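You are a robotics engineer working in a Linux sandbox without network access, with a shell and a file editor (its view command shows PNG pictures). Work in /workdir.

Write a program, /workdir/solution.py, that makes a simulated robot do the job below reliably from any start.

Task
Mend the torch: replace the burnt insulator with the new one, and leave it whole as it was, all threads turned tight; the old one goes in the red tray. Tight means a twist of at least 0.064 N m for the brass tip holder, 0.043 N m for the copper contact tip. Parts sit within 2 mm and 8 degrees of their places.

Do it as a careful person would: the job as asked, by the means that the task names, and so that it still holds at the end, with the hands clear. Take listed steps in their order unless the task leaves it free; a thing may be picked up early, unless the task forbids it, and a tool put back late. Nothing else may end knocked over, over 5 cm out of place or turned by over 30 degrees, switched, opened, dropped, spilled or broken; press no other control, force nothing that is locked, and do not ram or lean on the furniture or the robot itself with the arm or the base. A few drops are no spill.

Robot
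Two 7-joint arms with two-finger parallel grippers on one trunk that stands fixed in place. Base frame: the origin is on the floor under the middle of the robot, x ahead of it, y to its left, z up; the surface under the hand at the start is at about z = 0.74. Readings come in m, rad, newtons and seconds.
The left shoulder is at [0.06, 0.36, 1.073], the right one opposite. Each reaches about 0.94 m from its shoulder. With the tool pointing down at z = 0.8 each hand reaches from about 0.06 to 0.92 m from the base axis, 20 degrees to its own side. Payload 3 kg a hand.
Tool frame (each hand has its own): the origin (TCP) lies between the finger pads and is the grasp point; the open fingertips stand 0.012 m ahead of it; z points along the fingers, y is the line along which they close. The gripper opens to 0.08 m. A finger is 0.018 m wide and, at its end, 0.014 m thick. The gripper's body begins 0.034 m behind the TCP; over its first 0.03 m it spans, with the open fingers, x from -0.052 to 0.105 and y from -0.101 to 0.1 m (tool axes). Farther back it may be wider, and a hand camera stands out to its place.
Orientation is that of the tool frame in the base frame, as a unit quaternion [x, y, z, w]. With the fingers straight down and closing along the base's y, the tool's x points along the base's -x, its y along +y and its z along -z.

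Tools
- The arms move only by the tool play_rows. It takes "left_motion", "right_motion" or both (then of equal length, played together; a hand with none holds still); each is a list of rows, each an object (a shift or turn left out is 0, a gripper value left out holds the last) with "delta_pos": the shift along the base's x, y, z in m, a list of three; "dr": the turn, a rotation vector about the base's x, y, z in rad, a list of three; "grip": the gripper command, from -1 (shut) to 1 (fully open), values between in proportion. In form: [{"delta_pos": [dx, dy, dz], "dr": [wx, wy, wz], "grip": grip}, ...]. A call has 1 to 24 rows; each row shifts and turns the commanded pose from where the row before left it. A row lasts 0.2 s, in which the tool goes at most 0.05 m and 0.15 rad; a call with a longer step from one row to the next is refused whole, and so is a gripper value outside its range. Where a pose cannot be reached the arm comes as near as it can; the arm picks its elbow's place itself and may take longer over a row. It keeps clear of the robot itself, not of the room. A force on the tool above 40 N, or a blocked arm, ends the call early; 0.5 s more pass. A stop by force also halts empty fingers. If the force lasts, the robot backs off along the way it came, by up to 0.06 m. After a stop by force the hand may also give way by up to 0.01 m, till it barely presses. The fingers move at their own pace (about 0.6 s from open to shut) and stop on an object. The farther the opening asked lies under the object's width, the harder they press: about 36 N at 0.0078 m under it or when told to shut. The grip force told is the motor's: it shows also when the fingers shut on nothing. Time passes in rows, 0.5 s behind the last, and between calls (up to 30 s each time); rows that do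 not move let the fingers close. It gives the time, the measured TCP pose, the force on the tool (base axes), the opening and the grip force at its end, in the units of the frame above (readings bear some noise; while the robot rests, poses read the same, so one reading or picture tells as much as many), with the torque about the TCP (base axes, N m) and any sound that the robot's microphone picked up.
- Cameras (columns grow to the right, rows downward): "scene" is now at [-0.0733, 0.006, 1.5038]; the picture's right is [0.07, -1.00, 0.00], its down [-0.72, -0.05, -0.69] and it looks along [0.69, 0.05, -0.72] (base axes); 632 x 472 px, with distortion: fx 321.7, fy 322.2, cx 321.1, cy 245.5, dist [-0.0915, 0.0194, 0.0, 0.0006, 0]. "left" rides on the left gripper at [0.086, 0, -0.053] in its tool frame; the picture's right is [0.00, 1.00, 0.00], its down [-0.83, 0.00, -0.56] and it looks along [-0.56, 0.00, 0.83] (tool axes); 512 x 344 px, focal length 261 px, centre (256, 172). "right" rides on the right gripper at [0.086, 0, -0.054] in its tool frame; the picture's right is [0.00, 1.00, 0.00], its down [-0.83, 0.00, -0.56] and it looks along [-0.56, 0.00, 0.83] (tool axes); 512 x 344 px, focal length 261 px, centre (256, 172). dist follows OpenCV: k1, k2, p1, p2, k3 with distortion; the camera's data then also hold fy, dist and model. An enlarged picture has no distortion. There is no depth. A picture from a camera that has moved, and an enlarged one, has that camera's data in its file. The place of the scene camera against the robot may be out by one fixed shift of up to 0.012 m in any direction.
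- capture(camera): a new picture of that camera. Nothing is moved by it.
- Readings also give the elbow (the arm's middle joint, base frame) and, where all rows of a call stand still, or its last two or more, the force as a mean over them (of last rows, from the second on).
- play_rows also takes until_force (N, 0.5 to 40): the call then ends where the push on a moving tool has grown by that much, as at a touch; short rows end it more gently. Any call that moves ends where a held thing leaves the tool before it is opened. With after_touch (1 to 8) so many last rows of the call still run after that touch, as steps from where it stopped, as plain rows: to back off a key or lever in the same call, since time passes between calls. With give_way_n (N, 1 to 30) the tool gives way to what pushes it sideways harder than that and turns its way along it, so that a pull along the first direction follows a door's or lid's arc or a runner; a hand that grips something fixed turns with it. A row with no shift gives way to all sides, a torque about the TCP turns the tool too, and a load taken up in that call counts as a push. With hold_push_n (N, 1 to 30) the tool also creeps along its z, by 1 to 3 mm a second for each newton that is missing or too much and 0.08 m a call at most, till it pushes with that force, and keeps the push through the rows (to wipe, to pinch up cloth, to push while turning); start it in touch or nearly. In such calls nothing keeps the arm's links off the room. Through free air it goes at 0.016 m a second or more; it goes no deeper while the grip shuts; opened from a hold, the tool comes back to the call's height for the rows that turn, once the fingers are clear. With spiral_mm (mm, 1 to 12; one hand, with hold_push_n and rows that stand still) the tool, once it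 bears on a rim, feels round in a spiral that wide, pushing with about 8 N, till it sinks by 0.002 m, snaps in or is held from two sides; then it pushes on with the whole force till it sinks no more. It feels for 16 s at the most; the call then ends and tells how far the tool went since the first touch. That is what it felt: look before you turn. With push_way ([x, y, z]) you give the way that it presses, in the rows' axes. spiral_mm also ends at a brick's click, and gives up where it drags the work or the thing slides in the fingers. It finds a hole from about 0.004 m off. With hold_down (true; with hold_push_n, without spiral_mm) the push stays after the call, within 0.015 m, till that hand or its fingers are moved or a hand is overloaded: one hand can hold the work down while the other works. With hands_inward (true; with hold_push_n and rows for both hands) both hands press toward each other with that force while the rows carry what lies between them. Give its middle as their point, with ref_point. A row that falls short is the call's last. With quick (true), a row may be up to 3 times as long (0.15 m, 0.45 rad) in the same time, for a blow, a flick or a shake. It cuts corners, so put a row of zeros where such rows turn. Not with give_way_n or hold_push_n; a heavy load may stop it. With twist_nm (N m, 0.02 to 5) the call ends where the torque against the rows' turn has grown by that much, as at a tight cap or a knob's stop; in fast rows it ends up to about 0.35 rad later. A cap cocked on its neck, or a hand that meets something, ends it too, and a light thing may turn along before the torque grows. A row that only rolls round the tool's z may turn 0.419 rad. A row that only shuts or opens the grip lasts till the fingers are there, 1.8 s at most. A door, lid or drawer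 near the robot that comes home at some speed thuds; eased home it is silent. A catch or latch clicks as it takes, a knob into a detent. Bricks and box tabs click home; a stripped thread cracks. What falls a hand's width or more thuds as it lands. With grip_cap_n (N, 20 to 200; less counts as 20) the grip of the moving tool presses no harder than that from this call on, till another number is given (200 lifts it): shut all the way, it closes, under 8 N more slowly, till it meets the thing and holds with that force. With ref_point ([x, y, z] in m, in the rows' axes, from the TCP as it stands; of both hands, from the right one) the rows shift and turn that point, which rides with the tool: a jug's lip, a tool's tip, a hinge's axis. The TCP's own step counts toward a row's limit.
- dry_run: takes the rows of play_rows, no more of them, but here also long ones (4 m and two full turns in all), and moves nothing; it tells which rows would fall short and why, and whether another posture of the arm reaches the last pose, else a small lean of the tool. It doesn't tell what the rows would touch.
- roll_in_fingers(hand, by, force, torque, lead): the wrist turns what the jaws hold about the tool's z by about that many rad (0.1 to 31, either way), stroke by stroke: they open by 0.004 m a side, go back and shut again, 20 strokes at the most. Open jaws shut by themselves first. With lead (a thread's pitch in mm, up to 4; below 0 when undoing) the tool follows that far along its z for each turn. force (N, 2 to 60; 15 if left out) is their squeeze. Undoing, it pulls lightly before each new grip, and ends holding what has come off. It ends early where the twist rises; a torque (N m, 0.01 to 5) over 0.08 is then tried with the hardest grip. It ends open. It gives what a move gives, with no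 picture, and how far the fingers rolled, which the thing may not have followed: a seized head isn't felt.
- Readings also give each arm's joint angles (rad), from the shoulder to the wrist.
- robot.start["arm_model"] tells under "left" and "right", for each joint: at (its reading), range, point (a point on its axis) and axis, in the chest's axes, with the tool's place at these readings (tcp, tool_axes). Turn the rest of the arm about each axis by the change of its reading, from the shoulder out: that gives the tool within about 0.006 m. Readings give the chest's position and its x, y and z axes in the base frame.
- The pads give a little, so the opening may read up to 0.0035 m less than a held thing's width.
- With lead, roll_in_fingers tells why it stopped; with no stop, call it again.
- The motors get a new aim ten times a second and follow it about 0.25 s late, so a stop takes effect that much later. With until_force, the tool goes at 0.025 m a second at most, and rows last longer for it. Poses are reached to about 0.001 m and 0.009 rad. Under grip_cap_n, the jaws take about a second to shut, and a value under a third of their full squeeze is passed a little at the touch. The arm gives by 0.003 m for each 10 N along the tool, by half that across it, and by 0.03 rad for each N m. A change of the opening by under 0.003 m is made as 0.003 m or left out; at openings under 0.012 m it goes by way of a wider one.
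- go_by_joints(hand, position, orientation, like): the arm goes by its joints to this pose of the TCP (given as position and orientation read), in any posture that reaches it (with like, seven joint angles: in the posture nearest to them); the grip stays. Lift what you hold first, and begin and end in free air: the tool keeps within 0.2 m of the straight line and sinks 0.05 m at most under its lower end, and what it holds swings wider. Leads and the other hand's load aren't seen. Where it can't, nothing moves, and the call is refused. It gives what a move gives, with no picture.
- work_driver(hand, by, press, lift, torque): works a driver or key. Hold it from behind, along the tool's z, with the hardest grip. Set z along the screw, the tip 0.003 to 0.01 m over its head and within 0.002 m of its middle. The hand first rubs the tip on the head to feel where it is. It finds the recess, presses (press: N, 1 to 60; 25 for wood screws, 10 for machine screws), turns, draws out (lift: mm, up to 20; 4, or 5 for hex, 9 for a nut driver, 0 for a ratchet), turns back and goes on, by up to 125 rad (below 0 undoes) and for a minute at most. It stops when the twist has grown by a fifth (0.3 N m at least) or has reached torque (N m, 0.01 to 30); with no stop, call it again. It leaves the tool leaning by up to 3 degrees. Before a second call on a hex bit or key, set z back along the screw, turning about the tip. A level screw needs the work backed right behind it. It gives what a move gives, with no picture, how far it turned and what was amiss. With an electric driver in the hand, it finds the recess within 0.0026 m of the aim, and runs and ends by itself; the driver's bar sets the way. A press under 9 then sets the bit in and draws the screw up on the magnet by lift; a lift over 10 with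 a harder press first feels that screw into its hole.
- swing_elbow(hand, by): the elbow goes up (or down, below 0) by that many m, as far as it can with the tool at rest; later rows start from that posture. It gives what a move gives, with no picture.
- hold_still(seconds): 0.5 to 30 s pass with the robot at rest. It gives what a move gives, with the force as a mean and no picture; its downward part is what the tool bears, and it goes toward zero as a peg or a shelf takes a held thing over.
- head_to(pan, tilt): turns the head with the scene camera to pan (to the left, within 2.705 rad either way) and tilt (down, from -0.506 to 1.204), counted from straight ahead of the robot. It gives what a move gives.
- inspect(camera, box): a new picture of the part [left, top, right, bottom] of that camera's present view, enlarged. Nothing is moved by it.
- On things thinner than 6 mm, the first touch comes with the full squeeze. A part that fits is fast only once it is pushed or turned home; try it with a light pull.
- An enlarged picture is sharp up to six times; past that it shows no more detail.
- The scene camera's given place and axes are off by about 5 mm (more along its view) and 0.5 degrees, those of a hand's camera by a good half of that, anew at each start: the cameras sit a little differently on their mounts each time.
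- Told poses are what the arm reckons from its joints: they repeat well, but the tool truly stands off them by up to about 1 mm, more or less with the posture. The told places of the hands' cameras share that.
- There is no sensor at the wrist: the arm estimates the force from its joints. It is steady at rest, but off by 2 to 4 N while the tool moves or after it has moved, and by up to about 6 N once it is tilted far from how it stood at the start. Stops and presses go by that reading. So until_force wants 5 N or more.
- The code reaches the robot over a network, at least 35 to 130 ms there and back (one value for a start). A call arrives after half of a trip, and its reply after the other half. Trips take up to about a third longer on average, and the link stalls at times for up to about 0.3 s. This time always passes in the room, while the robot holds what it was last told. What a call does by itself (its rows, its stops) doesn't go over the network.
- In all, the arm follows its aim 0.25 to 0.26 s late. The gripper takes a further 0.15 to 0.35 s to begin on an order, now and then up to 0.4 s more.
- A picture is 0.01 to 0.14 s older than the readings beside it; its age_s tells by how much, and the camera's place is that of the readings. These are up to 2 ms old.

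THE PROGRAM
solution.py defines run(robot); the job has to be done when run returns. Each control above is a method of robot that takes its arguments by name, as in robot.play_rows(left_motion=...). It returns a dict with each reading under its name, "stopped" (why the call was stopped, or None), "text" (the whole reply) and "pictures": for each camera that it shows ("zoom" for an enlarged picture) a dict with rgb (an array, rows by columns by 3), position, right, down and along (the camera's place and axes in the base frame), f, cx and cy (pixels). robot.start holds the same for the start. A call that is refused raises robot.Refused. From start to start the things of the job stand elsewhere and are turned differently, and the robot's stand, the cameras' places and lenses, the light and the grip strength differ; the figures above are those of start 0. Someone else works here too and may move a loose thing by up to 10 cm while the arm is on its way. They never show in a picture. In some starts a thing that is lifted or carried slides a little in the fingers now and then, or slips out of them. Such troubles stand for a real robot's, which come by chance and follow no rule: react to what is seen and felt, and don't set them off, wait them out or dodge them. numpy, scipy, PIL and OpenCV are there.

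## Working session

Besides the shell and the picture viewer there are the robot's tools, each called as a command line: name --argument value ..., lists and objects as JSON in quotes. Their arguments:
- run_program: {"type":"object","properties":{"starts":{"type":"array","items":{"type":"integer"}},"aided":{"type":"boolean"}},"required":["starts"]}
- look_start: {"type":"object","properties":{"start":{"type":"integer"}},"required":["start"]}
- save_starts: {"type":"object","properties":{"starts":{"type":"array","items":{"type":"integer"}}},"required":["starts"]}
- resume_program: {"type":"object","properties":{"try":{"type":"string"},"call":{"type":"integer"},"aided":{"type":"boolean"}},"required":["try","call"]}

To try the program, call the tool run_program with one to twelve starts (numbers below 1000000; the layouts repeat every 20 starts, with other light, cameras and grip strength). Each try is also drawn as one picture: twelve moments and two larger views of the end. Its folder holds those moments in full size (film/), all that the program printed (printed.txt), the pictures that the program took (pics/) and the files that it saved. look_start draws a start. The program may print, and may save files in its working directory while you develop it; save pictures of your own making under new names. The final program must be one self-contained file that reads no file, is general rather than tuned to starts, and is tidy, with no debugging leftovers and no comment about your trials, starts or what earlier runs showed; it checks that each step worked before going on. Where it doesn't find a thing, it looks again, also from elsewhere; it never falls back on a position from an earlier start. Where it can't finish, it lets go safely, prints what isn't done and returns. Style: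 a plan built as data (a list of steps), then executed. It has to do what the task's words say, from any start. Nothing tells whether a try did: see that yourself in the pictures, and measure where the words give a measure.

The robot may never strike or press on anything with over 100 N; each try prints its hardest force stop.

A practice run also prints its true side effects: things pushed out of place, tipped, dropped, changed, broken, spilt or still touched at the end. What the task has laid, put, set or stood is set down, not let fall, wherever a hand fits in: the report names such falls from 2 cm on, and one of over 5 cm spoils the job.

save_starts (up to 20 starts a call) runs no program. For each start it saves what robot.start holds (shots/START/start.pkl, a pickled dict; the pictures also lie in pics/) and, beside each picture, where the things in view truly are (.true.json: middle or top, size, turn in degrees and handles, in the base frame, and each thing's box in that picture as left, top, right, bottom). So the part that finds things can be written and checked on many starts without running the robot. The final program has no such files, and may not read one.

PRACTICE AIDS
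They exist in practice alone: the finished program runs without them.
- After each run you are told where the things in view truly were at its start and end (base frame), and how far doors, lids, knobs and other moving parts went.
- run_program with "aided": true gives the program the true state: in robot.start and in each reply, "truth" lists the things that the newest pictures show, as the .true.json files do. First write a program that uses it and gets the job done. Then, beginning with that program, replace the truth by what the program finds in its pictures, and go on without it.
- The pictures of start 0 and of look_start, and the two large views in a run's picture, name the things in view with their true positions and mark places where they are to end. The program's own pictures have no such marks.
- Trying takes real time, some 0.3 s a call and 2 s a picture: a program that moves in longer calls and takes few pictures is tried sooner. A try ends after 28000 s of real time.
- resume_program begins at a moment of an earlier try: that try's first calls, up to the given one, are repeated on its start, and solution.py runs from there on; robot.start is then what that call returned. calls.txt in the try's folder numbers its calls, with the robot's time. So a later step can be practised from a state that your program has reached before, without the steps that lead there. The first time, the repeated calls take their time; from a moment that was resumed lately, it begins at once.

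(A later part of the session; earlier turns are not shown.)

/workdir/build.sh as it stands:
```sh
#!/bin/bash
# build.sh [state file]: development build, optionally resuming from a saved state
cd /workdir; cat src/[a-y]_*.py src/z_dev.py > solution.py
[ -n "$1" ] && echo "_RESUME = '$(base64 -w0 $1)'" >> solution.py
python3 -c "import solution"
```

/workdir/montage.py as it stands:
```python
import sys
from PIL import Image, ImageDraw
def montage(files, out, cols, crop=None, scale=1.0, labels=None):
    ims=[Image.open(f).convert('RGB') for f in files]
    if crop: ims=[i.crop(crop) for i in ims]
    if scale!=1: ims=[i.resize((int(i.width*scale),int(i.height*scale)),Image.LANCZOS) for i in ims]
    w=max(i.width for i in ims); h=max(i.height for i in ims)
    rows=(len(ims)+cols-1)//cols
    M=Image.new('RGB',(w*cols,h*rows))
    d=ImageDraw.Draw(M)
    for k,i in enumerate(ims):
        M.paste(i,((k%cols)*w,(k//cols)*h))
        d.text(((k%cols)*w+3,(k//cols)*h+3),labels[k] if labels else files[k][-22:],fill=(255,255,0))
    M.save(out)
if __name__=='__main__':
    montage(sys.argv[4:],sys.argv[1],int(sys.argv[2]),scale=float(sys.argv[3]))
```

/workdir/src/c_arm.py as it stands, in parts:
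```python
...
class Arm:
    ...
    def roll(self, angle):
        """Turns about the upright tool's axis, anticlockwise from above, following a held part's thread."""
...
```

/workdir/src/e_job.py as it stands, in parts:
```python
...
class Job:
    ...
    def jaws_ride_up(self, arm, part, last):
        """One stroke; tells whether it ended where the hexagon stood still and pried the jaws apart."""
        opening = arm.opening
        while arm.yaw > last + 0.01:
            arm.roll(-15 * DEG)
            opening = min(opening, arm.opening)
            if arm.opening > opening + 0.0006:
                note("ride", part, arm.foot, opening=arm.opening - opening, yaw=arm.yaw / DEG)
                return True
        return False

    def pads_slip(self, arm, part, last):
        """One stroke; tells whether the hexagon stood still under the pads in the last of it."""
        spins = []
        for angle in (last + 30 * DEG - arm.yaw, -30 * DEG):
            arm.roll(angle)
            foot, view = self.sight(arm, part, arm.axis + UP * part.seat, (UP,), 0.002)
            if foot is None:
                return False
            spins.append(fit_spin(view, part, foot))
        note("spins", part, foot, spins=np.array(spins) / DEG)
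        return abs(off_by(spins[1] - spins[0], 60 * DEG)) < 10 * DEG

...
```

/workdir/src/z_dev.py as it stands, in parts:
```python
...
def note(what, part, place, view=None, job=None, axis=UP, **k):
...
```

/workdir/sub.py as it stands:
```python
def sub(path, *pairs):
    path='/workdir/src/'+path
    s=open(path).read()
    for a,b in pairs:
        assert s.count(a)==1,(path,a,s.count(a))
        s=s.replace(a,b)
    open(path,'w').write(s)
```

```bash
cd /workdir && for s in 8 9 19 16; do echo "#### $s"; grep -E "SLIP|heard|STOP|in hand|identify|ride|spins|push|room" runs/033_start$s/log.txt | cut -c1-190 | grep -v "room=22" ; done | head -150
```

```text
#### 8
[66] identify insula @[498.6 -25.2 740.5] err=[-0.4 0.8 0.5] tilt=0 yaw=130.0 match=[0.65] up=1.0 tint=0.03 out=True
   [79] heard: pop
[168] in hand tip @[587.7 193.5 755.3] err=[-0.3 0.5 0.3] tilt=0 yaw=-120.0 match=0.32 moved=[ 1.01 0.45 -0. ]
[316] room insula @[ 609.6 -149.4 756.8] room=14.0 pose=[-45. 0.]
[330] room insula @[498.6 -25.2 754.5] room=0.0 pose=[30. 0.]
[348] in hand insula @[549.2 21.5 909.3] err=[-0.8 0.5 0.3] tilt=0 yaw=150.0 match=0.48 moved=[0. 0.16 0.4 ]
[382] in hand ring @[549.1 20.6 910.6] err=[-0.9 0.6 0.6] tilt=0 yaw=-120.0 match=0.52 moved=[ 0. 0.28 -1.03]
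[409] in hand holder @[548.7 20.4 908.8] err=[-1.3 0.4 -0.2] tilt=1 yaw=-85.0 match=0.64 moved=[0. 1.16 0.36]
[459] spins holder @[549.3 20.3 888.5] spins=[ 2. 32.]
[470] spins holder @[549.3 20.3 888.7] spins=[33. 33.]
[494] in hand diffus @[548.3 20.3 933.2] err=[-1.7 0.3 0.2] tilt=0 yaw=-89.0 match=0.35 moved=[-0. -0.2 0.49]
[541] in hand tip @[548.8 21.3 932.9] err=[-1.2 0.3 -0.1] tilt=0 yaw=-120.0 match=0.42 moved=[-0. 0.21 0.68]
[628] ride tip @[549.2 20.1 912.6] opening=1.0 yaw=-15.0
== [631] t=875.2 push the nozzle on
[657] in hand nozzle @[549.3 21.9 957.9] err=[-0.7 0.9 -0.1] tilt=0 yaw=-91.0 match=0.41 moved=[-0. 0.34 0.32]
   [674] heard: snap
[675] push nozzle @[550.3 19.5 850.4] short=-0.1 force=[ 3.3 0.2 -1.6]
[684] identify insula @[ 609.9 -148.6 743.4] err=[-0.1 1.4 -0.6] tilt=0 yaw=-134.0 match=[0.53] up=1.0 tint=0.1 out=True
#### 9
[65] identify insula @[673.4 -33.7 740.7] err=[-1.6 0.3 0.7] tilt=0 yaw=74.0 match=[0.66] up=1.0 tint=0.02 out=True
   [78] heard: pop
[172] in hand tip @[587.4 291.7 755.9] err=[ 0.4 -0.3 0.9] tilt=0 yaw=-120.0 match=0.34 moved=[-0.36 0.49 -0. ]
[314] room insula @[453. 35.8 759.1] room=14.0 pose=[0. 0.]
[317] room insula @[455.8 44.3 759.1] room=14.0 pose=[0. 0.]
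[347] in hand insula @[550.2 119.6 909.3] err=[0.2 0.6 0.3] tilt=0 yaw=73.0 match=0.47 moved=[ 0. -0.14 -0.06]
[378] in hand ring @[549.7 121.3 906.6] err=[0.7 0.3 0.6] tilt=0 yaw=-72.0 match=0.5 moved=[0. 0.59 2.98]
[378] SLIP why=the blue spacer ring has slid in the fingers
[409] in hand ring @[550.4 121. 910.4] err=[-0.6 0. 1.4] tilt=0 yaw=-72.0 match=0.45 moved=[-0. 0.41 -0.33]
[444] in hand holder @[550.9 120. 909.5] err=[0.9 0. 0.5] tilt=0 yaw=-74.0 match=0.63 moved=[-0. 0.26 -0.41]
[493] spins holder @[550.2 120.2 889.1] spins=[14. 45.]
[504] spins holder @[550.2 120.2 889.2] spins=[45. 46.]
[532] in hand diffus @[549.3 120.6 933.2] err=[0.3 0.6 0.2] tilt=0 yaw=-92.0 match=0.44 moved=[-0. 0. -0.09]
[548] room tip @[573. 295.1 766.2] room=14.0 pose=[0. 0.]
[569] in hand tip @[549.7 121.2 934.7] err=[0.7 0.2 0.7] tilt=0 yaw=-120.0 match=0.33 moved=[-0. 0.49 -0.34]
[646] ride tip @[550.2 120.1 912.7] opening=1.1 yaw=-16.0
== [649] t=935.5 push the nozzle on
[672] in hand nozzle @[549.8 120.8 958. ] err=[ 0.8 -0.2 1. ] tilt=0 yaw=-90.0 match=0.48 moved=[-0. 0.73 -0.19]
[687] push nozzle @[551. 120. 854.7] short=4.0 force=[2.5 0.2 1.4]
   [688] heard: snap
[689] push nozzle @[550.7 119.8 850.3] short=-0.4 force=[ 0.7 -1.1 1.2]
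[697] identify insula @[453.9 43.7 744.7] err=[-1.1 -0.3 0.7] tilt=0 yaw=-91.0 match=[0.56] up=1.0 tint=0.08 out=True
#### 19
[65] identify insula @[562.9 -35.1 741.4] err=[ 0.9 -0.1 1.4] tilt=0 yaw=-152.0 match=[0.63] up=1.0 tint=0.04 out=True
   [78] heard: pop
[167] in hand tip @[690.7 142.5 756.7] err=[-0.3 -0.5 1.7] tilt=0 yaw=-120.0 match=0.35 moved=[ 0.39 0.06 -0. ]
[310] room insula @[ 637.6 -159.9 758.4] room=14.0 pose=[-45. 0.]
[323] room insula @[562.9 -35.1 755.4] room=14.0 pose=[0. 0.]
[342] in hand insula @[649.3 -30.5 910.6] err=[ 0.3 -0.5 1.6] tilt=0 yaw=-151.0 match=0.42 moved=[-0. -0.58 -0.13]
[370] in hand ring @[649.7 -30.4 910.6] err=[-0.3 -0.4 1.6] tilt=0 yaw=-90.0 match=0.49 moved=[-0. 0.1 -0.1]
[404] SLIP why=the brass tip holder has left the left hand
   [405] heard: thud
[410] identify holder @[560.5 127.6 751.2] err=[-0.2 -0.1 1.4] tilt=99 yaw=59.0 match=[0.22 0.39] up=-0.12 tint=0.15 out=True
[488] in hand holder @[650.3 -30.8 911.2] err=[ 0.3 -0.8 1.2] tilt=0 yaw=-17.0 match=0.56 moved=[-0. -0.29 -0.01]
[536] spins holder @[650.5 -30.2 889.8] spins=[10. 42.]
[547] spins holder @[650.5 -30.2 889.8] spins=[39. 40.]
   [571] STOP stopped in row 5 (left hand): the held thing left the tool; the commanded pose is now the measured one
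[572] SLIP why=the white gas diffuser has left the left hand
[578] identify diffus @[530.9 48.1 741.4] err=[-0.1 0.1 1.4] tilt=0 yaw=-129.0 match=[0.65] up=1.0 tint=0.04 out=True
[596] in hand diffus @[649.9 -30.8 934.1] err=[-0.1 -0.8 1.1] tilt=0 yaw=-129.0 match=0.38 moved=[0. 0.04 0.19]
[608] room tip @[674.5 144.7 766.9] room=14.0 pose=[0. 0.]
[626] in hand tip @[650.1 -30.3 934.2] err=[ 0.1 -0.3 1.2] tilt=0 yaw=-120.0 match=0.39 moved=[-0. 0.23 0.12]
[704] ride tip @[650.2 -30.4 913.5] opening=1.0 yaw=-15.0
== [707] t=995.1 push the nozzle on
[727] in hand nozzle @[650.7 -30.4 945.8] err=[ 0.7 -0.4 1.8] tilt=0 yaw=-90.0 match=0.42 moved=[ 0. 0.02 12.48]
[727] SLIP why=the silver nozzle has slid in the fingers
[760] in hand nozzle @[650.2 -30.3 958. ] err=[-0.8 -0.3 2. ] tilt=1 yaw=-90.0 match=0.32 moved=[-0. 0.27 -0.33]
[774] push nozzle @[651.9 -30.6 850.9] short=-0.5 force=[ 4.6 0. -4.8]
   [775] heard: snap
[775] push nozzle @[652. -30.5 848.8] short=-2.6 force=[-2.7 3.6 19. ]
[785] identify insula @[ 636.8 -159.8 744.1] err=[-1.2 0.2 0.1] tilt=0 yaw=-138.0 match=[0.53] up=1.0 tint=0.1 out=True
#### 16
[65] identify insula @[699. 151.9 740.9] err=[1. 0.9 0.9] tilt=0 yaw=-170.0 match=[0.66] up=1.0 tint=0.02 out=True
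   [77] heard: pop
[169] in hand tip @[641.9 242.3 756. ] err=[-0.1 0.3 1. ] tilt=0 yaw=-120.0 match=0.36 moved=[0.06 0.22 0. ]
[326] room insula @[677.8 -98.7 757.7] room=14.0 pose=[0. 0.]
[339] room insula @[699. 151.9 754.9] room=4.0 pose=[-90. 0.]
[358] in hand insula @[599.9 71.3 909.9] err=[-0.1 1.3 0.9] tilt=0 yaw=-169.0 match=0.52 moved=[ 0. -0.02 -0.22]
[387] in hand ring @[600.1 71. 909.7] err=[0.1 0. 0.7] tilt=0 yaw=-87.0 match=0.54 moved=[0. 0.48 0.09]
[419] in hand holder @[599.4 71.2 910.7] err=[-0.6 1.2 1.7] tilt=0 yaw=74.0 match=0.57 moved=[-0. -0.02 -0.83]
[483] spins holder @[599.9 70.4 888.6] spins=[40. 12.]
[492] spins holder @[599.9 70.4 888.8] spins=[14. 11.]
[519] in hand diffus @[598.7 71. 933.4] err=[-0.3 1. 0.4] tilt=0 yaw=-91.0 match=0.46 moved=[-0. 0.95 0.04]
[556] room tip @[622.9 245.4 766.4] room=14.0 pose=[0. 0.]
[578] in hand tip @[599.9 71.1 934.4] err=[-0.1 0.1 1.4] tilt=0 yaw=-121.0 match=0.34 moved=[-0. 1.18 -0.73]
[656] ride tip @[600.2 70.1 913. ] opening=1.1 yaw=-15.0
== [659] t=948.9 push the nozzle on
[682] in hand nozzle @[600. 70.8 958. ] err=[0. 0.8 1. ] tilt=0 yaw=-90.0 match=0.48 moved=[-0. 0.43 0.62]
   [697] heard: snap
[698] push nozzle @[600.6 70.2 850.9] short=0.0 force=[ 0.7 -0.8 1.7]
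[707] identify insula @[677.4 -97.4 743.1] err=[ 0.4 1.6 -0.9] tilt=0 yaw=-85.0 match=[0.55] up=1.0 tint=0.09 out=True
```

View /workdir/runs/033_start19/film.png

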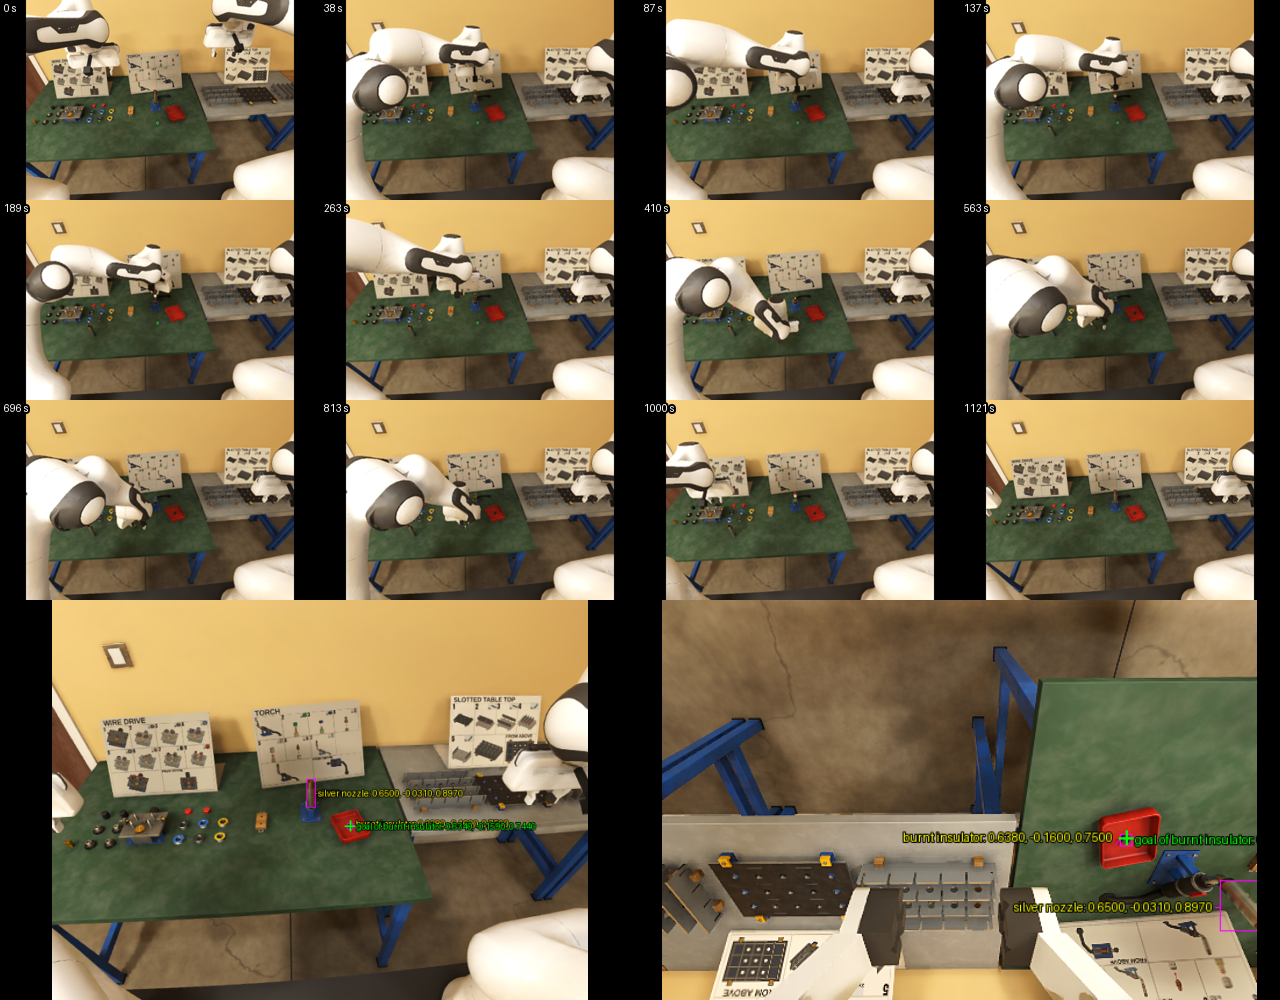

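```bash
cd /workdir && python3 - <<'EOF'
from sub import sub
sub('e_job.py',
("""            opening = min(opening, arm.opening)
""","""            opening = min(opening, arm.opening)
            note("twist", part, None, opening=arm.opening, mNm=arm.readings["left_wrist_torque"][2] * 1e3, grip=arm.readings["left_grasp_force"])
"""),
("""            arm.roll(angle)
            foot, view""","""            arm.roll(angle)
            note("twist", part, None, opening=arm.opening, mNm=arm.readings["left_wrist_torque"][2] * 1e3, grip=arm.readings["left_grasp_force"])
            foot, view"""))
EOF
./build.sh; cp -r src old/src_v3
```

```text
(no output)
```

run_program --starts '[17,18,2,7,5,10,11,12,13,14,15,3]' --aided true

```text
start 17: the program ran to its end; ended at 960 s after 674 calls; force stops 0; side effects: none; picture: runs/034_start17/film.png
truly, at the start (base frame, m): new insulator middle [0.534, 0.051, 0.746], turned -142.0 degrees; copper contact tip middle [0.55, -0.03, 0.927], turned -90.0 degrees; silver nozzle middle [0.55, -0.03, 0.897], turned -90.0 degrees; mig scrap top [0.44, -0.106, 0.744], turned -1.0 degrees; red tray middle [0.44, -0.106, 0.752], turned -1.0 degrees
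truly, at the end (base frame, m): silver nozzle middle [0.55, -0.03, 0.897], turned -90.0 degrees; burnt insulator middle [0.444, -0.106, 0.75], turned -86.0 degrees; mig scrap top [0.44, -0.106, 0.744], turned -1.0 degrees; grooved blue roller middle [0.525, 0.42, 0.746], turned -90.0 degrees; plain black roller middle [0.525, 0.35, 0.746], turned -90.0 degrees
The torch is mended.
calls 674 time 959.9 real 690

start 18: the program ran to its end; ended at 1041 s after 727 calls; force stops 0; side effects: none; picture: runs/034_start18/film.png
truly, at the start (base frame, m): new insulator middle [0.668, 0.012, 0.746], turned 119.0 degrees; copper contact tip middle [0.55, 0.12, 0.927], turned -90.0 degrees; silver nozzle middle [0.55, 0.12, 0.897], turned -90.0 degrees; mig scrap top [0.425, -0.002, 0.744], turned -48.0 degrees; grooved yellow roller middle [0.593, 0.43, 0.746], turned -90.0 degrees; grooved yellow roller middle [0.525, 0.43, 0.746], turned -90.0 degrees
truly, at the end (base frame, m): silver nozzle middle [0.55, 0.12, 0.897], turned -90.0 degrees; burnt insulator middle [0.43, -0.004, 0.75], turned -120.0 degrees; mig scrap top [0.424, -0.005, 0.744], turned -48.0 degrees; plain black roller middle [0.525, 0.5, 0.746], turned -90.0 degrees; grooved yellow roller middle [0.525, 0.43, 0.746], turned -90.0 degrees; grooved blue roller middle [0.525, 0.57, 0.746], turned -90.0 degrees
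The torch is mended.
calls 727 time 1041.1 real 760

start 2: the program ran to its end; ended at 1021 s after 700 calls; force stops 0; side effects: none; picture: runs/034_start2/film.png
truly, at the start (base frame, m): new insulator middle [0.554, -0.243, 0.746], turned 84.0 degrees; copper contact tip middle [0.55, -0.08, 0.927], turned -90.0 degrees; silver nozzle middle [0.55, -0.08, 0.897], turned -90.0 degrees; mig scrap top [0.471, -0.06, 0.744], turned 44.0 degrees; grooved yellow roller middle [0.593, 0.23, 0.746], turned -90.0 degrees; grooved yellow roller middle [0.525, 0.23, 0.746], turned -90.0 degrees; red axle cap middle [0.661, 0.3, 0.746], turned -90.0 degrees; grooved blue roller middle [0.593, 0.3, 0.746], turned -90.0 degrees; plain black roller middle [0.525, 0.3, 0.746], turned -90.0 degrees; red axle cap middle [0.661, 0.37, 0.746], turned -90.0 degrees; plain black roller middle [0.593, 0.37, 0.746], turned -90.0 degrees
truly, at the end (base frame, m): copper contact tip middle [0.55, -0.08, 0.927], turned 120.0 degrees; silver nozzle middle [0.55, -0.08, 0.897], turned -91.0 degrees; burnt insulator middle [0.476, -0.059, 0.75], turned -101.0 degrees; mig scrap top [0.471, -0.06, 0.744], turned 44.0 degrees; grooved blue roller middle [0.525, 0.37, 0.746], turned -90.0 degrees
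Trying again: the new insulator is no longer where it stood.
The torch is mended.
calls 700 time 1020.6 real 727

start 7: the program ran to its end; ended at 265 s after 166 calls; force stops 1, the hardest at 40 N; side effects: none; picture: runs/034_start7/film.png
truly, at the start (base frame, m): new insulator middle [0.558, -0.006, 0.746], turned 0.0 degrees; copper contact tip middle [0.6, -0.08, 0.927], turned -90.0 degrees; silver nozzle middle [0.6, -0.08, 0.897], turned -90.0 degrees; mig scrap top [0.678, -0.254, 0.744], turned -90.0 degrees; grooved yellow roller middle [0.575, 0.23, 0.746], turned -90.0 degrees; grooved yellow roller middle [0.643, 0.23, 0.746], turned -90.0 degrees
truly, at the end (base frame, m): new insulator middle [0.558, -0.006, 0.746], turned 0.0 degrees; blue spacer ring middle [0.601, -0.08, 0.884], turned -90.0 degrees; white gas diffuser middle [0.6, -0.08, 0.908], turned -90.0 degrees; brass tip holder middle [0.6, -0.08, 0.903], turned -90.0 degrees; copper contact tip middle [0.6, -0.08, 0.927], turned -90.0 degrees; silver nozzle middle [0.544, 0.44, 0.753], turned -162.0 degrees; burnt insulator middle [0.6, -0.08, 0.874], turned -90.0 degrees; mig scrap top [0.678, -0.254, 0.744], turned -90.0 degrees
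Trying again: the silver nozzle has not stayed where it was put.
Trying again: the silver nozzle is no longer where it stood.
Trying again: the silver nozzle is no longer where it stood.
Trying again: the silver nozzle is no longer where it stood.
Trying again: the silver nozzle is no longer where it stood.
Trying again: the silver nozzle is no longer where it stood.
Trying again: the silver nozzle is no longer where it stood.
Trying again: the silver nozzle is no longer where it stood.
Stopped: too many setbacks. Not done: pull off the nozzle; unscrew the contact tip; lift off the diffuser; unscrew the tip holder; lift off the spacer; put the burnt insulator in the tray; fit the new insulator; fit the spacer; screw the tip holder tight; fit the diffuser; screw the contact tip tight; push the nozzle on; check the tray; take the hands away
calls 166 time 264.5 real 232

start 5: the program ran to its end; ended at 971 s after 684 calls; force stops 0; side effects: none; picture: runs/034_start5/film.png
truly, at the start (base frame, m): new insulator middle [0.662, -0.024, 0.746], turned 152.0 degrees; copper contact tip middle [0.55, 0.12, 0.927], turned -90.0 degrees; silver nozzle middle [0.55, 0.12, 0.897], turned -90.0 degrees; mig scrap top [0.538, -0.028, 0.744], turned -73.0 degrees; grooved yellow roller middle [0.525, 0.43, 0.746], turned -90.0 degrees; grooved yellow roller middle [0.593, 0.43, 0.746], turned -90.0 degrees; plain black roller middle [0.525, 0.5, 0.746], turned -90.0 degrees; grooved blue roller middle [0.593, 0.5, 0.746], turned -90.0 degrees
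truly, at the end (base frame, m): copper contact tip middle [0.55, 0.12, 0.927], turned -120.0 degrees; silver nozzle middle [0.55, 0.12, 0.897], turned -90.0 degrees; burnt insulator middle [0.544, -0.028, 0.75], turned -135.0 degrees; mig scrap top [0.538, -0.028, 0.744], turned -73.0 degrees; plain black roller middle [0.525, 0.5, 0.746], turned -90.0 degrees; grooved yellow roller middle [0.525, 0.43, 0.746], turned -90.0 degrees; grooved blue roller middle [0.525, 0.57, 0.746], turned -90.0 degrees
The torch is mended.
calls 684 time 971.4 real 706

start 10: the program ran to its end; ended at 1106 s after 800 calls; force stops 0; side effects: none; picture: runs/034_start10/film.png
truly, at the start (base frame, m): new insulator middle [0.53, 0.012, 0.746], turned 7.0 degrees; copper contact tip middle [0.6, -0.03, 0.927], turned -90.0 degrees; silver nozzle middle [0.6, -0.03, 0.897], turned -90.0 degrees; mig scrap top [0.611, -0.224, 0.744], turned 161.0 degrees; grooved yellow roller middle [0.575, 0.28, 0.746], turned -90.0 degrees; grooved yellow roller middle [0.643, 0.28, 0.746], turned -90.0 degrees; plain black roller middle [0.575, 0.35, 0.746], turned -90.0 degrees; grooved blue roller middle [0.643, 0.35, 0.746], turned -90.0 degrees
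truly, at the end (base frame, m): silver nozzle middle [0.6, -0.03, 0.897], turned -91.0 degrees; burnt insulator middle [0.617, -0.224, 0.75], turned -91.0 degrees; mig scrap top [0.611, -0.224, 0.744], turned 161.0 degrees
Trying again: the new insulator is no longer where it stood.
Trying again: the blue spacer ring does not go onto the torch.
The torch is mended.
calls 800 time 1105.6 real 780

start 11: the program ran to its end; ended at 938 s after 671 calls; force stops 0; side effects: none; picture: runs/034_start11/film.png
truly, at the start (base frame, m): new insulator middle [0.517, 0.097, 0.746], turned -1.0 degrees; copper contact tip middle [0.55, 0.02, 0.927], turned -90.0 degrees; silver nozzle middle [0.55, 0.02, 0.897], turned -90.0 degrees; mig scrap top [0.602, -0.144, 0.744], turned -114.0 degrees; grooved yellow roller middle [0.593, 0.33, 0.746], turned -90.0 degrees; grooved yellow roller middle [0.525, 0.33, 0.746], turned -90.0 degrees; red tray middle [0.602, -0.144, 0.752], turned -114.0 degrees; grooved blue roller middle [0.593, 0.4, 0.746], turned -90.0 degrees
truly, at the end (base frame, m): silver nozzle middle [0.55, 0.02, 0.897], turned -91.0 degrees; burnt insulator middle [0.605, -0.143, 0.75], turned -45.0 degrees; mig scrap top [0.602, -0.144, 0.744], turned -114.0 degrees; grooved blue roller middle [0.525, 0.47, 0.746], turned -90.0 degrees; plain black roller middle [0.525, 0.4, 0.746], turned -90.0 degrees
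The torch is mended.
calls 671 time 937.8 real 671

start 12: the program ran to its end; ended at 958 s after 684 calls; force stops 0; side effects: none; picture: runs/034_start12/film.png
truly, at the start (base frame, m): new insulator middle [0.43, 0.219, 0.746], turned -123.0 degrees; copper contact tip middle [0.6, 0.07, 0.927], turned -90.0 degrees; silver nozzle middle [0.6, 0.07, 0.897], turned -90.0 degrees; mig scrap top [0.619, -0.098, 0.744], turned -123.0 degrees; grooved yellow roller middle [0.643, 0.38, 0.746], turned -90.0 degrees; grooved yellow roller middle [0.575, 0.38, 0.746], turned -90.0 degrees; red tray middle [0.619, -0.098, 0.752], turned -123.0 degrees; grooved blue roller middle [0.643, 0.45, 0.746], turned -90.0 degrees; plain black roller middle [0.575, 0.45, 0.746], turned -90.0 degrees; red axle cap middle [0.711, 0.45, 0.746], turned -90.0 degrees
truly, at the end (base frame, m): silver nozzle middle [0.6, 0.07, 0.897], turned -89.0 degrees; burnt insulator middle [0.625, -0.096, 0.75], turned -58.0 degrees; mig scrap top [0.619, -0.098, 0.744], turned -123.0 degrees
The torch is mended.
calls 684 time 957.5 real 698

start 13: the program ran to its end; ended at 1020 s after 694 calls; force stops 0; side effects: none; picture: runs/034_start13/film.png
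truly, at the start (base frame, m): new insulator middle [0.495, 0.042, 0.746], turned 81.0 degrees; copper contact tip middle [0.55, -0.08, 0.927], turned -90.0 degrees; silver nozzle middle [0.55, -0.08, 0.897], turned -90.0 degrees; mig scrap top [0.413, -0.093, 0.744], turned -153.0 degrees; grooved yellow roller middle [0.525, 0.23, 0.746], turned -90.0 degrees; grooved yellow roller middle [0.593, 0.23, 0.746], turned -90.0 degrees; plain black roller middle [0.525, 0.3, 0.746], turned -90.0 degrees; grooved blue roller middle [0.593, 0.3, 0.746], turned -90.0 degrees; grooved blue roller middle [0.525, 0.37, 0.746], turned -90.0 degrees; red axle cap middle [0.661, 0.3, 0.746], turned -90.0 degrees; plain black roller middle [0.593, 0.37, 0.746], turned -90.0 degrees
truly, at the end (base frame, m): silver nozzle middle [0.551, -0.08, 0.897], turned -90.0 degrees; burnt insulator middle [0.418, -0.09, 0.75], turned -89.0 degrees; mig scrap top [0.413, -0.093, 0.744], turned -153.0 degrees; grooved blue roller middle [0.525, 0.37, 0.746], turned -90.0 degrees; drive gear middle [0.525, 0.61, 0.75], turned -90.0 degrees
The torch is mended.
calls 694 time 1020.3 real 733

start 14: the program ran to its end; ended at 1057 s after 754 calls; force stops 0; side effects: none; picture: runs/034_start14/film.png
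truly, at the start (base frame, m): new insulator middle [0.608, 0.154, 0.746], turned 102.0 degrees; silver nozzle middle [0.65, 0.07, 0.897], turned -90.0 degrees; mig scrap top [0.583, -0.066, 0.744], turned -166.0 degrees; red tray middle [0.583, -0.066, 0.752], turned -166.0 degrees
truly, at the end (base frame, m): copper contact tip middle [0.65, 0.07, 0.927], turned -119.0 degrees; silver nozzle middle [0.65, 0.07, 0.897], turned -90.0 degrees; burnt insulator middle [0.589, -0.067, 0.75], turned -90.0 degrees; mig scrap top [0.583, -0.066, 0.744], turned -166.0 degrees
The torch is mended.
calls 754 time 1057.0 real 763

start 15: the program ran to its end; ended at 970 s after 681 calls; force stops 0; side effects: none; picture: runs/034_start15/film.png
truly, at the start (base frame, m): new insulator middle [0.414, 0.125, 0.746], turned 38.0 degrees; copper contact tip middle [0.55, 0.02, 0.927], turned -90.0 degrees; silver nozzle middle [0.55, 0.02, 0.897], turned -90.0 degrees; mig scrap top [0.629, -0.187, 0.744], turned -97.0 degrees; red tray middle [0.629, -0.187, 0.752], turned -97.0 degrees
truly, at the end (base frame, m): silver nozzle middle [0.55, 0.02, 0.897], turned -90.0 degrees; burnt insulator middle [0.635, -0.185, 0.75], turned -43.0 degrees; mig scrap top [0.629, -0.187, 0.744], turned -97.0 degrees; grooved blue roller middle [0.525, 0.47, 0.746], turned -90.0 degrees; plain black roller middle [0.525, 0.4, 0.746], turned -90.0 degrees
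The torch is mended.
calls 681 time 970.1 real 703

start 3: the program ran to its end; ended at 945 s after 683 calls; force stops 0; side effects: none; picture: runs/034_start3/film.png
truly, at the start (base frame, m): new insulator middle [0.56, 0.188, 0.746], turned 93.0 degrees; copper contact tip middle [0.55, 0.07, 0.927], turned -90.0 degrees; silver nozzle middle [0.55, 0.07, 0.897], turned -90.0 degrees; mig scrap top [0.568, -0.104, 0.744], turned 74.0 degrees; red tray middle [0.568, -0.104, 0.752], turned 74.0 degrees; grooved yellow roller middle [0.525, 0.38, 0.746], turned -90.0 degrees; grooved yellow roller middle [0.593, 0.38, 0.746], turned -90.0 degrees
truly, at the end (base frame, m): silver nozzle middle [0.55, 0.07, 0.897], turned -89.0 degrees; burnt insulator middle [0.574, -0.102, 0.75], turned -45.0 degrees; mig scrap top [0.568, -0.104, 0.744], turned 74.0 degrees; plain black roller middle [0.525, 0.45, 0.746], turned -90.0 degrees; grooved blue roller middle [0.525, 0.52, 0.746], turned -90.0 degrees; grooved yellow roller middle [0.525, 0.38, 0.746], turned -90.0 degrees
The torch is mended.
calls 683 time 945.1 real 685
```

```bash
cd /workdir && sed -n '/pull off the nozzle/,$p' runs/034_start7/log.txt | cut -c1-200 | head -40; ls runs/034_start7/pics | grep png | tr '\n' ' '; awk '$1>=78 && $1<=100 {print $1,$2,$3,$4,$5}' runs/034_start7/joints.txt
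```

```text
== [68] t=89.2 pull off the nozzle
[72] sight nozzle @[599.4 -80.5 849.2] err=[-0.6 -0.5 -0.8] tilt=0 yaw=-90.0 match=0.58 tint=0.05 moved=[ 0. 0. -13.57]
   [79] heard: pop
[80] room nozzle @[449.8 309.9 807.3] room=22.0 pose=[0. 0.]
[85] room nozzle @[449.8 309.9 807.3] room=22.0 pose=[0. 0.]
   [89] STOP stopped in row 1 (left hand): the force on the tool passed its limit at 40 N (the readings are from after the stop); the commanded pose is n
[94] sight nozzle @[457.3 315.9 739.3] err=[ 7.3 -1.1 -56.7] tilt=0 yaw=-90.0 match=0.09 tint=0.13 moved=[7.63 5.77 0. ]
[94] SLIP why=the silver nozzle has not stayed where it was put
[100] identify nozzle @[568.9 360.8 739.3] err=[ -54.1 19.8 -222.7] tilt=0 yaw=-90.0 match=[0.33 0.27] up=1.0 tint=0.18 out=True
[102] room nozzle @[568.9 360.8 807.3] room=22.0 pose=[0. 0.]
[106] sight nozzle @[574.9 361.5 739.3] err=[ -1.1 0.5 -70.7] tilt=0 yaw=-180.0 match=0.16 tint=0.16 moved=[6.08 0.75 0. ]
[106] SLIP why=the silver nozzle is no longer where it stood
[110] identify nozzle @[554.5 370.4 739.3] err=[ -14.5 2.4 -222.7] tilt=0 yaw=-90.0 match=[0.31 0.3 ] up=1.0 tint=0.16 out=True
[112] room nozzle @[554.5 370.4 807.3] room=22.0 pose=[0. 0.]
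   [114] heard: thud
[116] sight nozzle @[570. 371.8 739.3] err=[ 26. -68.2 33.3] tilt=90 yaw=-162.0 match=0.23 tint=0.24 moved=[15.55 1.41 0. ]
[119] sight nozzle @[563. 371.1 739.3] err=[ 19. -68.9 33.3] tilt=90 yaw=-162.0 match=0.15 tint=0.27 moved=[-7.08 -0.65 0. ]
[119] SLIP why=the silver nozzle is no longer where it stood
[122] identify nozzle @[551.2 371.2 739.3] err=[ 7.2 -68.8 33.3] tilt=90 yaw=-162.0 match=[0.29 0.27] up=1.0 tint=0.15 out=True
[124] room nozzle @[551.2 371.2 807.3] room=22.0 pose=[0. 0.]
[128] sight nozzle @[566.1 370.1 739.3] err=[ 22.1 -69.9 33.3] tilt=90 yaw=-162.0 match=0.14 tint=0.28 moved=[14.83 -1.11 0. ]
[128] SLIP why=the silver nozzle is no longer where it stood
[132] identify nozzle @[550.7 371.5 739.3] err=[ 6.7 -68.5 33.3] tilt=90 yaw=-162.0 match=[0.28 0.27] up=1.0 tint=0.15 out=True
[133] room nozzle @[550.7 371.5 807.3] room=22.0 pose=[0. 0.]
[137] sight nozzle @[545. 372.6 739.3] err=[ 1. -67.4 33.3] tilt=90 yaw=-162.0 match=0.08 tint=0.13 moved=[-5.7 1.16 0. ]
[137] SLIP why=the silver nozzle is no longer where it stood
[141] identify nozzle @[550.4 371.7 739.3] err=[ 6.4 -68.3 33.3] tilt=90 yaw=-162.0 match=[0.28 0.27] up=1.0 tint=0.15 out=True
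[142] room nozzle @[550.4 371.7 807.3] room=22.0 pose=[0. 0.]
[146] sight nozzle @[545. 373.3 739.3] err=[ 1. -66.7 33.3] tilt=90 yaw=-162.0 match=0.09 tint=0.14 moved=[-5.41 1.52 0. ]
[146] SLIP why=the silver nozzle is no longer where it stood
[150] identify nozzle @[550.4 371.7 739.3] err=[ 6.4 -68.3 33.3] tilt=90 yaw=-162.0 match=[0.29 0.26] up=1.0 tint=0.15 out=True
[151] room nozzle @[550.4 371.7 807.3] room=22.0 pose=[0. 0.]
[155] sight nozzle @[544.8 373.3 739.3] err=[ 0.8 -66.7 33.3] tilt=90 yaw=-162.0 match=0.09 tint=0.13 moved=[-5.68 1.64 0. ]
[155] SLIP why=the silver nozzle is no longer where it stood
[159] identify nozzle @[550.9 371.5 739.3] err=[ 6.9 -68.5 33.3] tilt=90 yaw=-162.0 match=[0.29 0.27] up=1.0 tint=0.15 out=True
[160] room nozzle @[550.9 371.5 807.3] room=22.0 pose=[0. 0.]
[164] sight nozzle @[565. 370.6 739.3] err=[ 21. -69.4 33.3] tilt=90 yaw=-162.0 match=0.13 tint=0.2 moved=[14.09 -0.87 0. ]
[164] SLIP why=the silver nozzle is no longer where it stood
000_left.png 000_right.png 000_scene.png 003_scene.png 004_zoom.png 008_zoom.png 010_zoom.png 013_zoom.png 015_zoom.png 019_zoom.png 021_zoom.png 023_zoom.png 026_zoom.png 028_zoom.png 030_zoom.png 033_zoom.png 036_left.png 041_zoom.png 045_zoom.png 047_zoom.png 050_zoom.png 052_zoom.png 054_zoom.png 056_zoom.png 059_zoom.png 061_zoom.png 064_zoom.png 066_zoom.png 069_right.png 071_right.png 076_left.png 078_left.png 081_zoom.png 082_left.png 086_zoom.png 102_left.png 113_zoom.png 117_left.png 120_zoom.png 122_left.png 127_zoom.png 131_zoom.png 134_left.png 138_zoom.png 142_zoom.png 145_zoom.png 148_left.png 152_zoom.png 157_zoom.png 158_left.png 163_zoom.png 167_zoom.png 168_left.png 173_zoom.png 178_zoom.png 179_left.png 183_zoom.png 188_zoom.png 189_left.png 194_zoom.png 78 play_rows 0.5994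 -0.0804 0.9171
79 play_rows 0.5993 -0.0804 1.0107
80 play_rows 0.5995 -0.0811 1.0225
81 play_rows 0.5996 -0.0808 1.0478
82 play_rows 0.4499 0.3103 1.0481
83 play_rows 0.4499 0.3094 1.0492
84 play_rows 0.4499 0.3096 1.0293
86 play_rows 0.4494 0.3103 0.8452
87 play_rows 0.4498 0.3099 0.8094
88 play_rows 0.45 0.3101 0.8086
89 play_rows 0.45 0.31 0.8069
90 play_rows 0.4498 0.31 0.8069
91 play_rows 0.4498 0.31 0.8069
92 play_rows 0.4497 0.31 0.8068
93 play_rows 0.4495 0.31 0.8629
95 play_rows 0.4494 0.31 0.8627
96 play_rows 0.4496 0.3099 1.0039
97 play_rows 0.3486 0.31 1.1592
99 play_rows 0.6224 0.3339 1.0295
```

```bash
cd /workdir && sed -n '/fit the new/,/screw the tip holder/p' runs/034_start10/log.txt | cut -c1-200 | head -70
```

```text
== [335] t=470.9 fit the new insulator
[340] room insula @[529.5 11.7 754.9] room=14.0 pose=[-30. 0.]
[343] sight insula @[529.8 12. 740.9] err=[-0.2 0. 0.9] tilt=0 yaw=7.0 match=0.68 tint=0.19 moved=[0.21 0.28 0. ]
[346] sight insula @[533.3 15.9 740.9] err=[-68.7 -47.1 0.9] tilt=0 yaw=5.0 match=0.01 tint=0.8 moved=[3.5 3.92 0. ]
[346] SLIP why=the new insulator is no longer where it stood
[350] identify insula @[543.4 -0. 749.9] err=[-58.8 -69. 3.9] tilt=0 yaw=5.0 match=[0.02 0.02] up=0.0 tint=0.84 out=True
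[354] identify insula @[601.4 62.8 740.9] err=[-0.6 -0.2 0.9] tilt=0 yaw=5.0 match=[0.65] up=1.0 tint=0.07 out=True
[356] room insula @[601.4 62.8 754.9] room=22.0 pose=[-75. 0.]
[359] sight insula @[601.7 62.8 740.9] err=[-0.3 -0.2 0.9] tilt=0 yaw=5.0 match=0.68 tint=0.28 moved=[0.25 0.02 0. ]
[362] sight insula @[601.5 62.7 740.9] err=[-0.5 -0.3 0.9] tilt=0 yaw=5.0 match=0.66 tint=0.14 moved=[-0.2 -0.17 0. ]
[367] sight insula @[601.7 62.7 740.9] err=[-0.3 -0.3 0.9] tilt=0 yaw=5.0 match=0.63 tint=0.15 moved=[ 0.25 -0.09 0. ]
[374] in hand insula @[599.9 -30.2 909.8] err=[-0.1 -0.2 0.8] tilt=0 yaw=4.0 match=0.5 moved=[-0. -0.48 0.25]
[385] probe insula @[600.3 -29.8 892.3] moved=[ 0.21 0.03 -2.6 ] force=[-0.3 0. 0.1]
[388] down insula @[600.7 -29.5 869. ] short=0.1 force=[-1.6 0.2 5.8]
[392] sight insula @[600.1 -29.8 868.4] err=[-0.9 -0.8 0.4] tilt=0 yaw=3.0 match=0.19 tint=0.25 moved=[ 0. 0. -3.45]
== [392] t=554.7 fit the spacer
[395] room ring @[426.7 55.5 754.4] room=22.0 pose=[0. 0.]
[399] sight ring @[426.7 55.8 740.9] err=[-0.3 -0.2 0.9] tilt=0 yaw=-90.0 match=0.64 tint=0.07 moved=[-0. 0.37 0. ]
[402] sight ring @[426.9 55.5 740.9] err=[-0.1 -0.5 0.9] tilt=0 yaw=-90.0 match=0.63 tint=0.14 moved=[ 0.2 -0.34 0. ]
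[407] sight ring @[427. 55.7 740.9] err=[ 0. -0.3 0.9] tilt=0 yaw=-90.0 match=0.63 tint=0.13 moved=[0.37 0.16 0. ]
[414] in hand ring @[599.9 -29.9 909.7] err=[-1.1 0.1 1.7] tilt=0 yaw=-90.0 match=0.51 moved=[ 0. -0.88 -1.03]
[417] probe ring @[600.9 -29.5 894.8] moved=[ 0.82 0.28 -0.1 ] force=[-0.2 -0.2 5.3]
[425] probe ring @[600.5 -30.2 894.8] moved=[ 0.42 -0.42 -0.1 ] force=[-1.1 -0.9 4.1]
[428] probe ring @[599.5 -30.2 894.2] moved=[-0.58 -0.42 -0.7 ] force=[0.4 0.8 3.2]
[438] probe ring @[600.8 -29.7 894.6] moved=[ 0.72 0.08 -0.3 ] force=[-0.7 -1.1 5.5]
[447] probe ring @[599.5 -30.2 894.2] moved=[-0.58 -0.42 -0.7 ] force=[-1.8 -0.7 4.2]
[461] probe ring @[599.4 -30.1 893.8] moved=[-0.68 -0.32 -1.1 ] force=[-0.8 0.8 2.9]
[467] probe ring @[600.6 -30.1 894.4] moved=[ 0.52 -0.32 -0.5 ] force=[-1.3 -1.1 5.9]
[468] SLIP why=the blue spacer ring does not go onto the torch
[468] room ring @[426.2 56.4 755. ] room=22.0 pose=[0. 0.]
[471] room ring @[426.2 56.4 755. ] room=22.0 pose=[0. 0.]
[479] sight ring @[428.1 55.6 740.9] err=[ 0.1 -0.4 0.9] tilt=0 yaw=-90.0 match=0.64 tint=0.13 moved=[ 1.56 -0.13 0. ]
[481] room ring @[428.1 55.6 754.4] room=22.0 pose=[0. 0.]
[485] sight ring @[428. 55.7 740.9] err=[ 0. -0.3 0.9] tilt=0 yaw=-90.0 match=0.65 tint=0.07 moved=[-0.08 0.13 0. ]
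[489] sight ring @[428.2 55.6 740.9] err=[ 0.2 -0.4 0.9] tilt=0 yaw=-90.0 match=0.63 tint=0.1 moved=[ 0.12 -0.18 0. ]
[494] sight ring @[427.7 55.5 740.9] err=[-0.3 -0.5 0.9] tilt=0 yaw=-90.0 match=0.64 tint=0.11 moved=[-0.31 -0.09 0. ]
[502] in hand ring @[599.4 -30.5 910.8] err=[-0.6 -0.5 1.8] tilt=0 yaw=-90.0 match=0.53 moved=[-0. 0.11 -0.65]
[505] probe ring @[600. -30. 892.1] moved=[-0.06 -0.18 -2.8 ] force=[ 2. -0.4 -0.1]
[506] down ring @[599.8 -30.4 880.9] short=-0.0 force=[-0.5 0.7 5.2]
[510] sight ring @[600.1 -29.8 881.3] err=[0.1 0.2 1.3] tilt=0 yaw=-90.0 match=0.27 tint=0.19 moved=[ 0. 0. -2.57]
== [510] t=712.1 screw the tip holder tight
```

View /workdir/runs/034_start7/film.png

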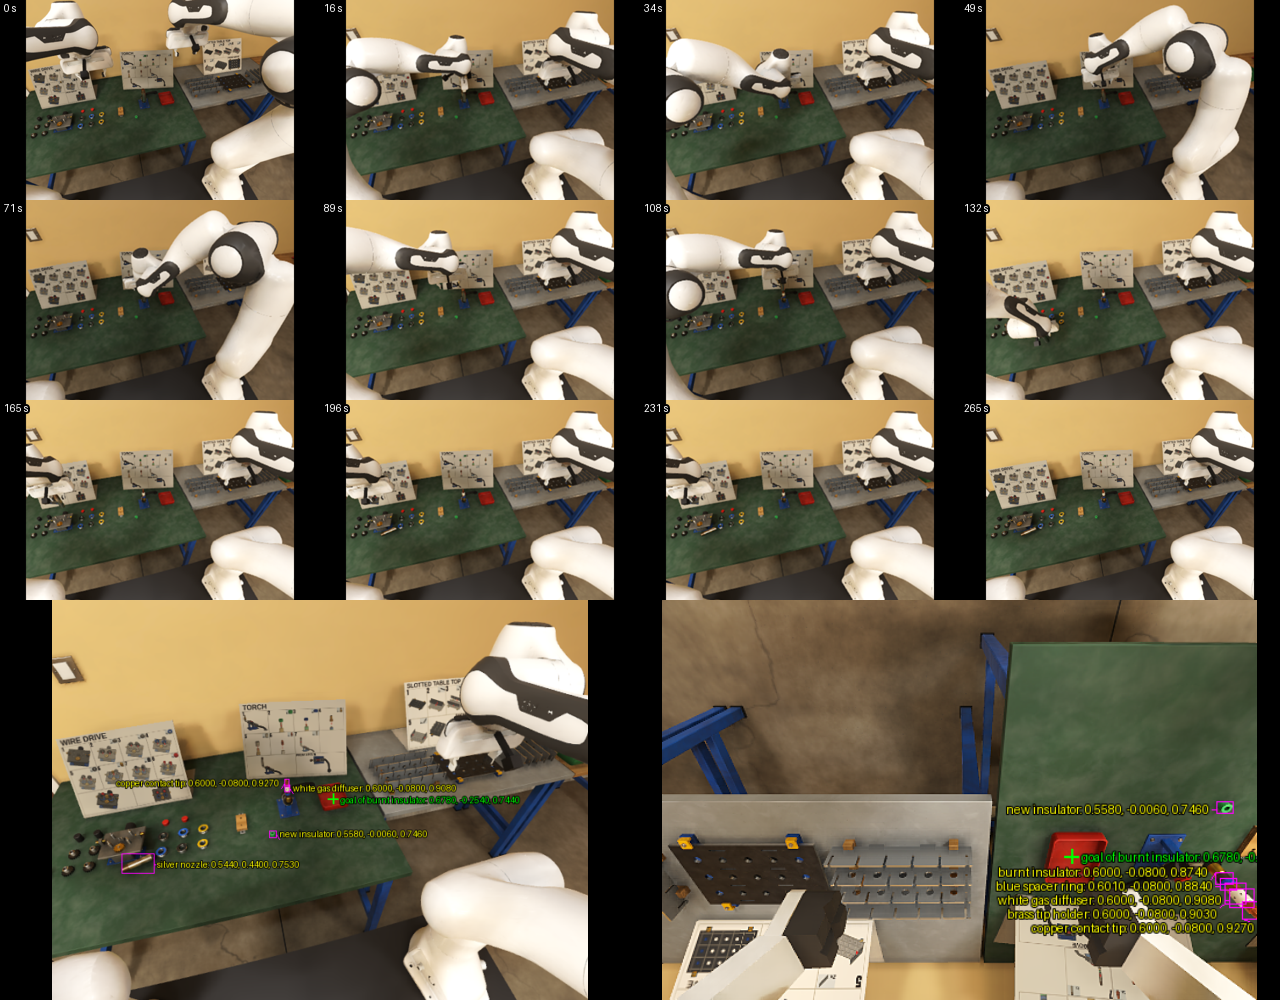

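```bash
cd /workdir && P=runs/034_start7/pics; python3 montage.py pics/m.png 3 1.0 $P/102_left.png $P/113_zoom.png $P/117_left.png $P/120_zoom.png $P/122_left.png $P/127_zoom.png $P/134_left.png $P/142_zoom.png $P/157_zoom.png; sed -n 84,98p runs/034_start7/calls.txt; grep -h "STOP" runs/0*/log.txt | cut -c1-110 | sort | uniq -c | sort -rn | head -20
```

```text
84 115.2 s play_rows
85 115.2 s capture
86 117.8 s play_rows
87 123.1 s play_rows
88 124.5 s play_rows
89 125.1 s play_rows
90 126.2 s play_rows
91 127.2 s play_rows
92 132.1 s play_rows
93 134.1 s play_rows
94 134.1 s inspect
95 134.9 s play_rows
96 136.7 s play_rows
97 138.4 s play_rows
98 138.5 s capture
      1    [89] STOP stopped in row 1 (left hand): the force on the tool passed its limit at 40 N (the readings are fr
      1    [84] STOP stopped in row 2 (left hand): the arm was blocked (hand on something outside); the commanded pose
      1    [79] STOP stopped in row 11 (left hand): the held thing left the tool; the commanded pose is now the measur
      1    [692] STOP stopped in row 5 (left hand): the force on the tool passed its limit at 45 N (the readings are f
      1    [571] STOP stopped in row 5 (left hand): the held thing left the tool; the commanded pose is now the measur
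      1    [566] STOP stopped in row 4 (left hand): it sank and bears again, or is held from two sides; the commanded 
      1    [556] STOP stopped in row 4 (left hand): it sank and bears again, or is held from two sides; the commanded 
      1    [223] STOP stopped in row 11 (left hand): the held thing left the tool; the commanded pose is now the measu
      1    [196] STOP stopped in row 5 (left hand): the held thing left the tool; the commanded pose is now the measur
      1    [163] STOP stopped in row 8 (left hand): the held thing left the tool; the commanded pose is now the measur
```

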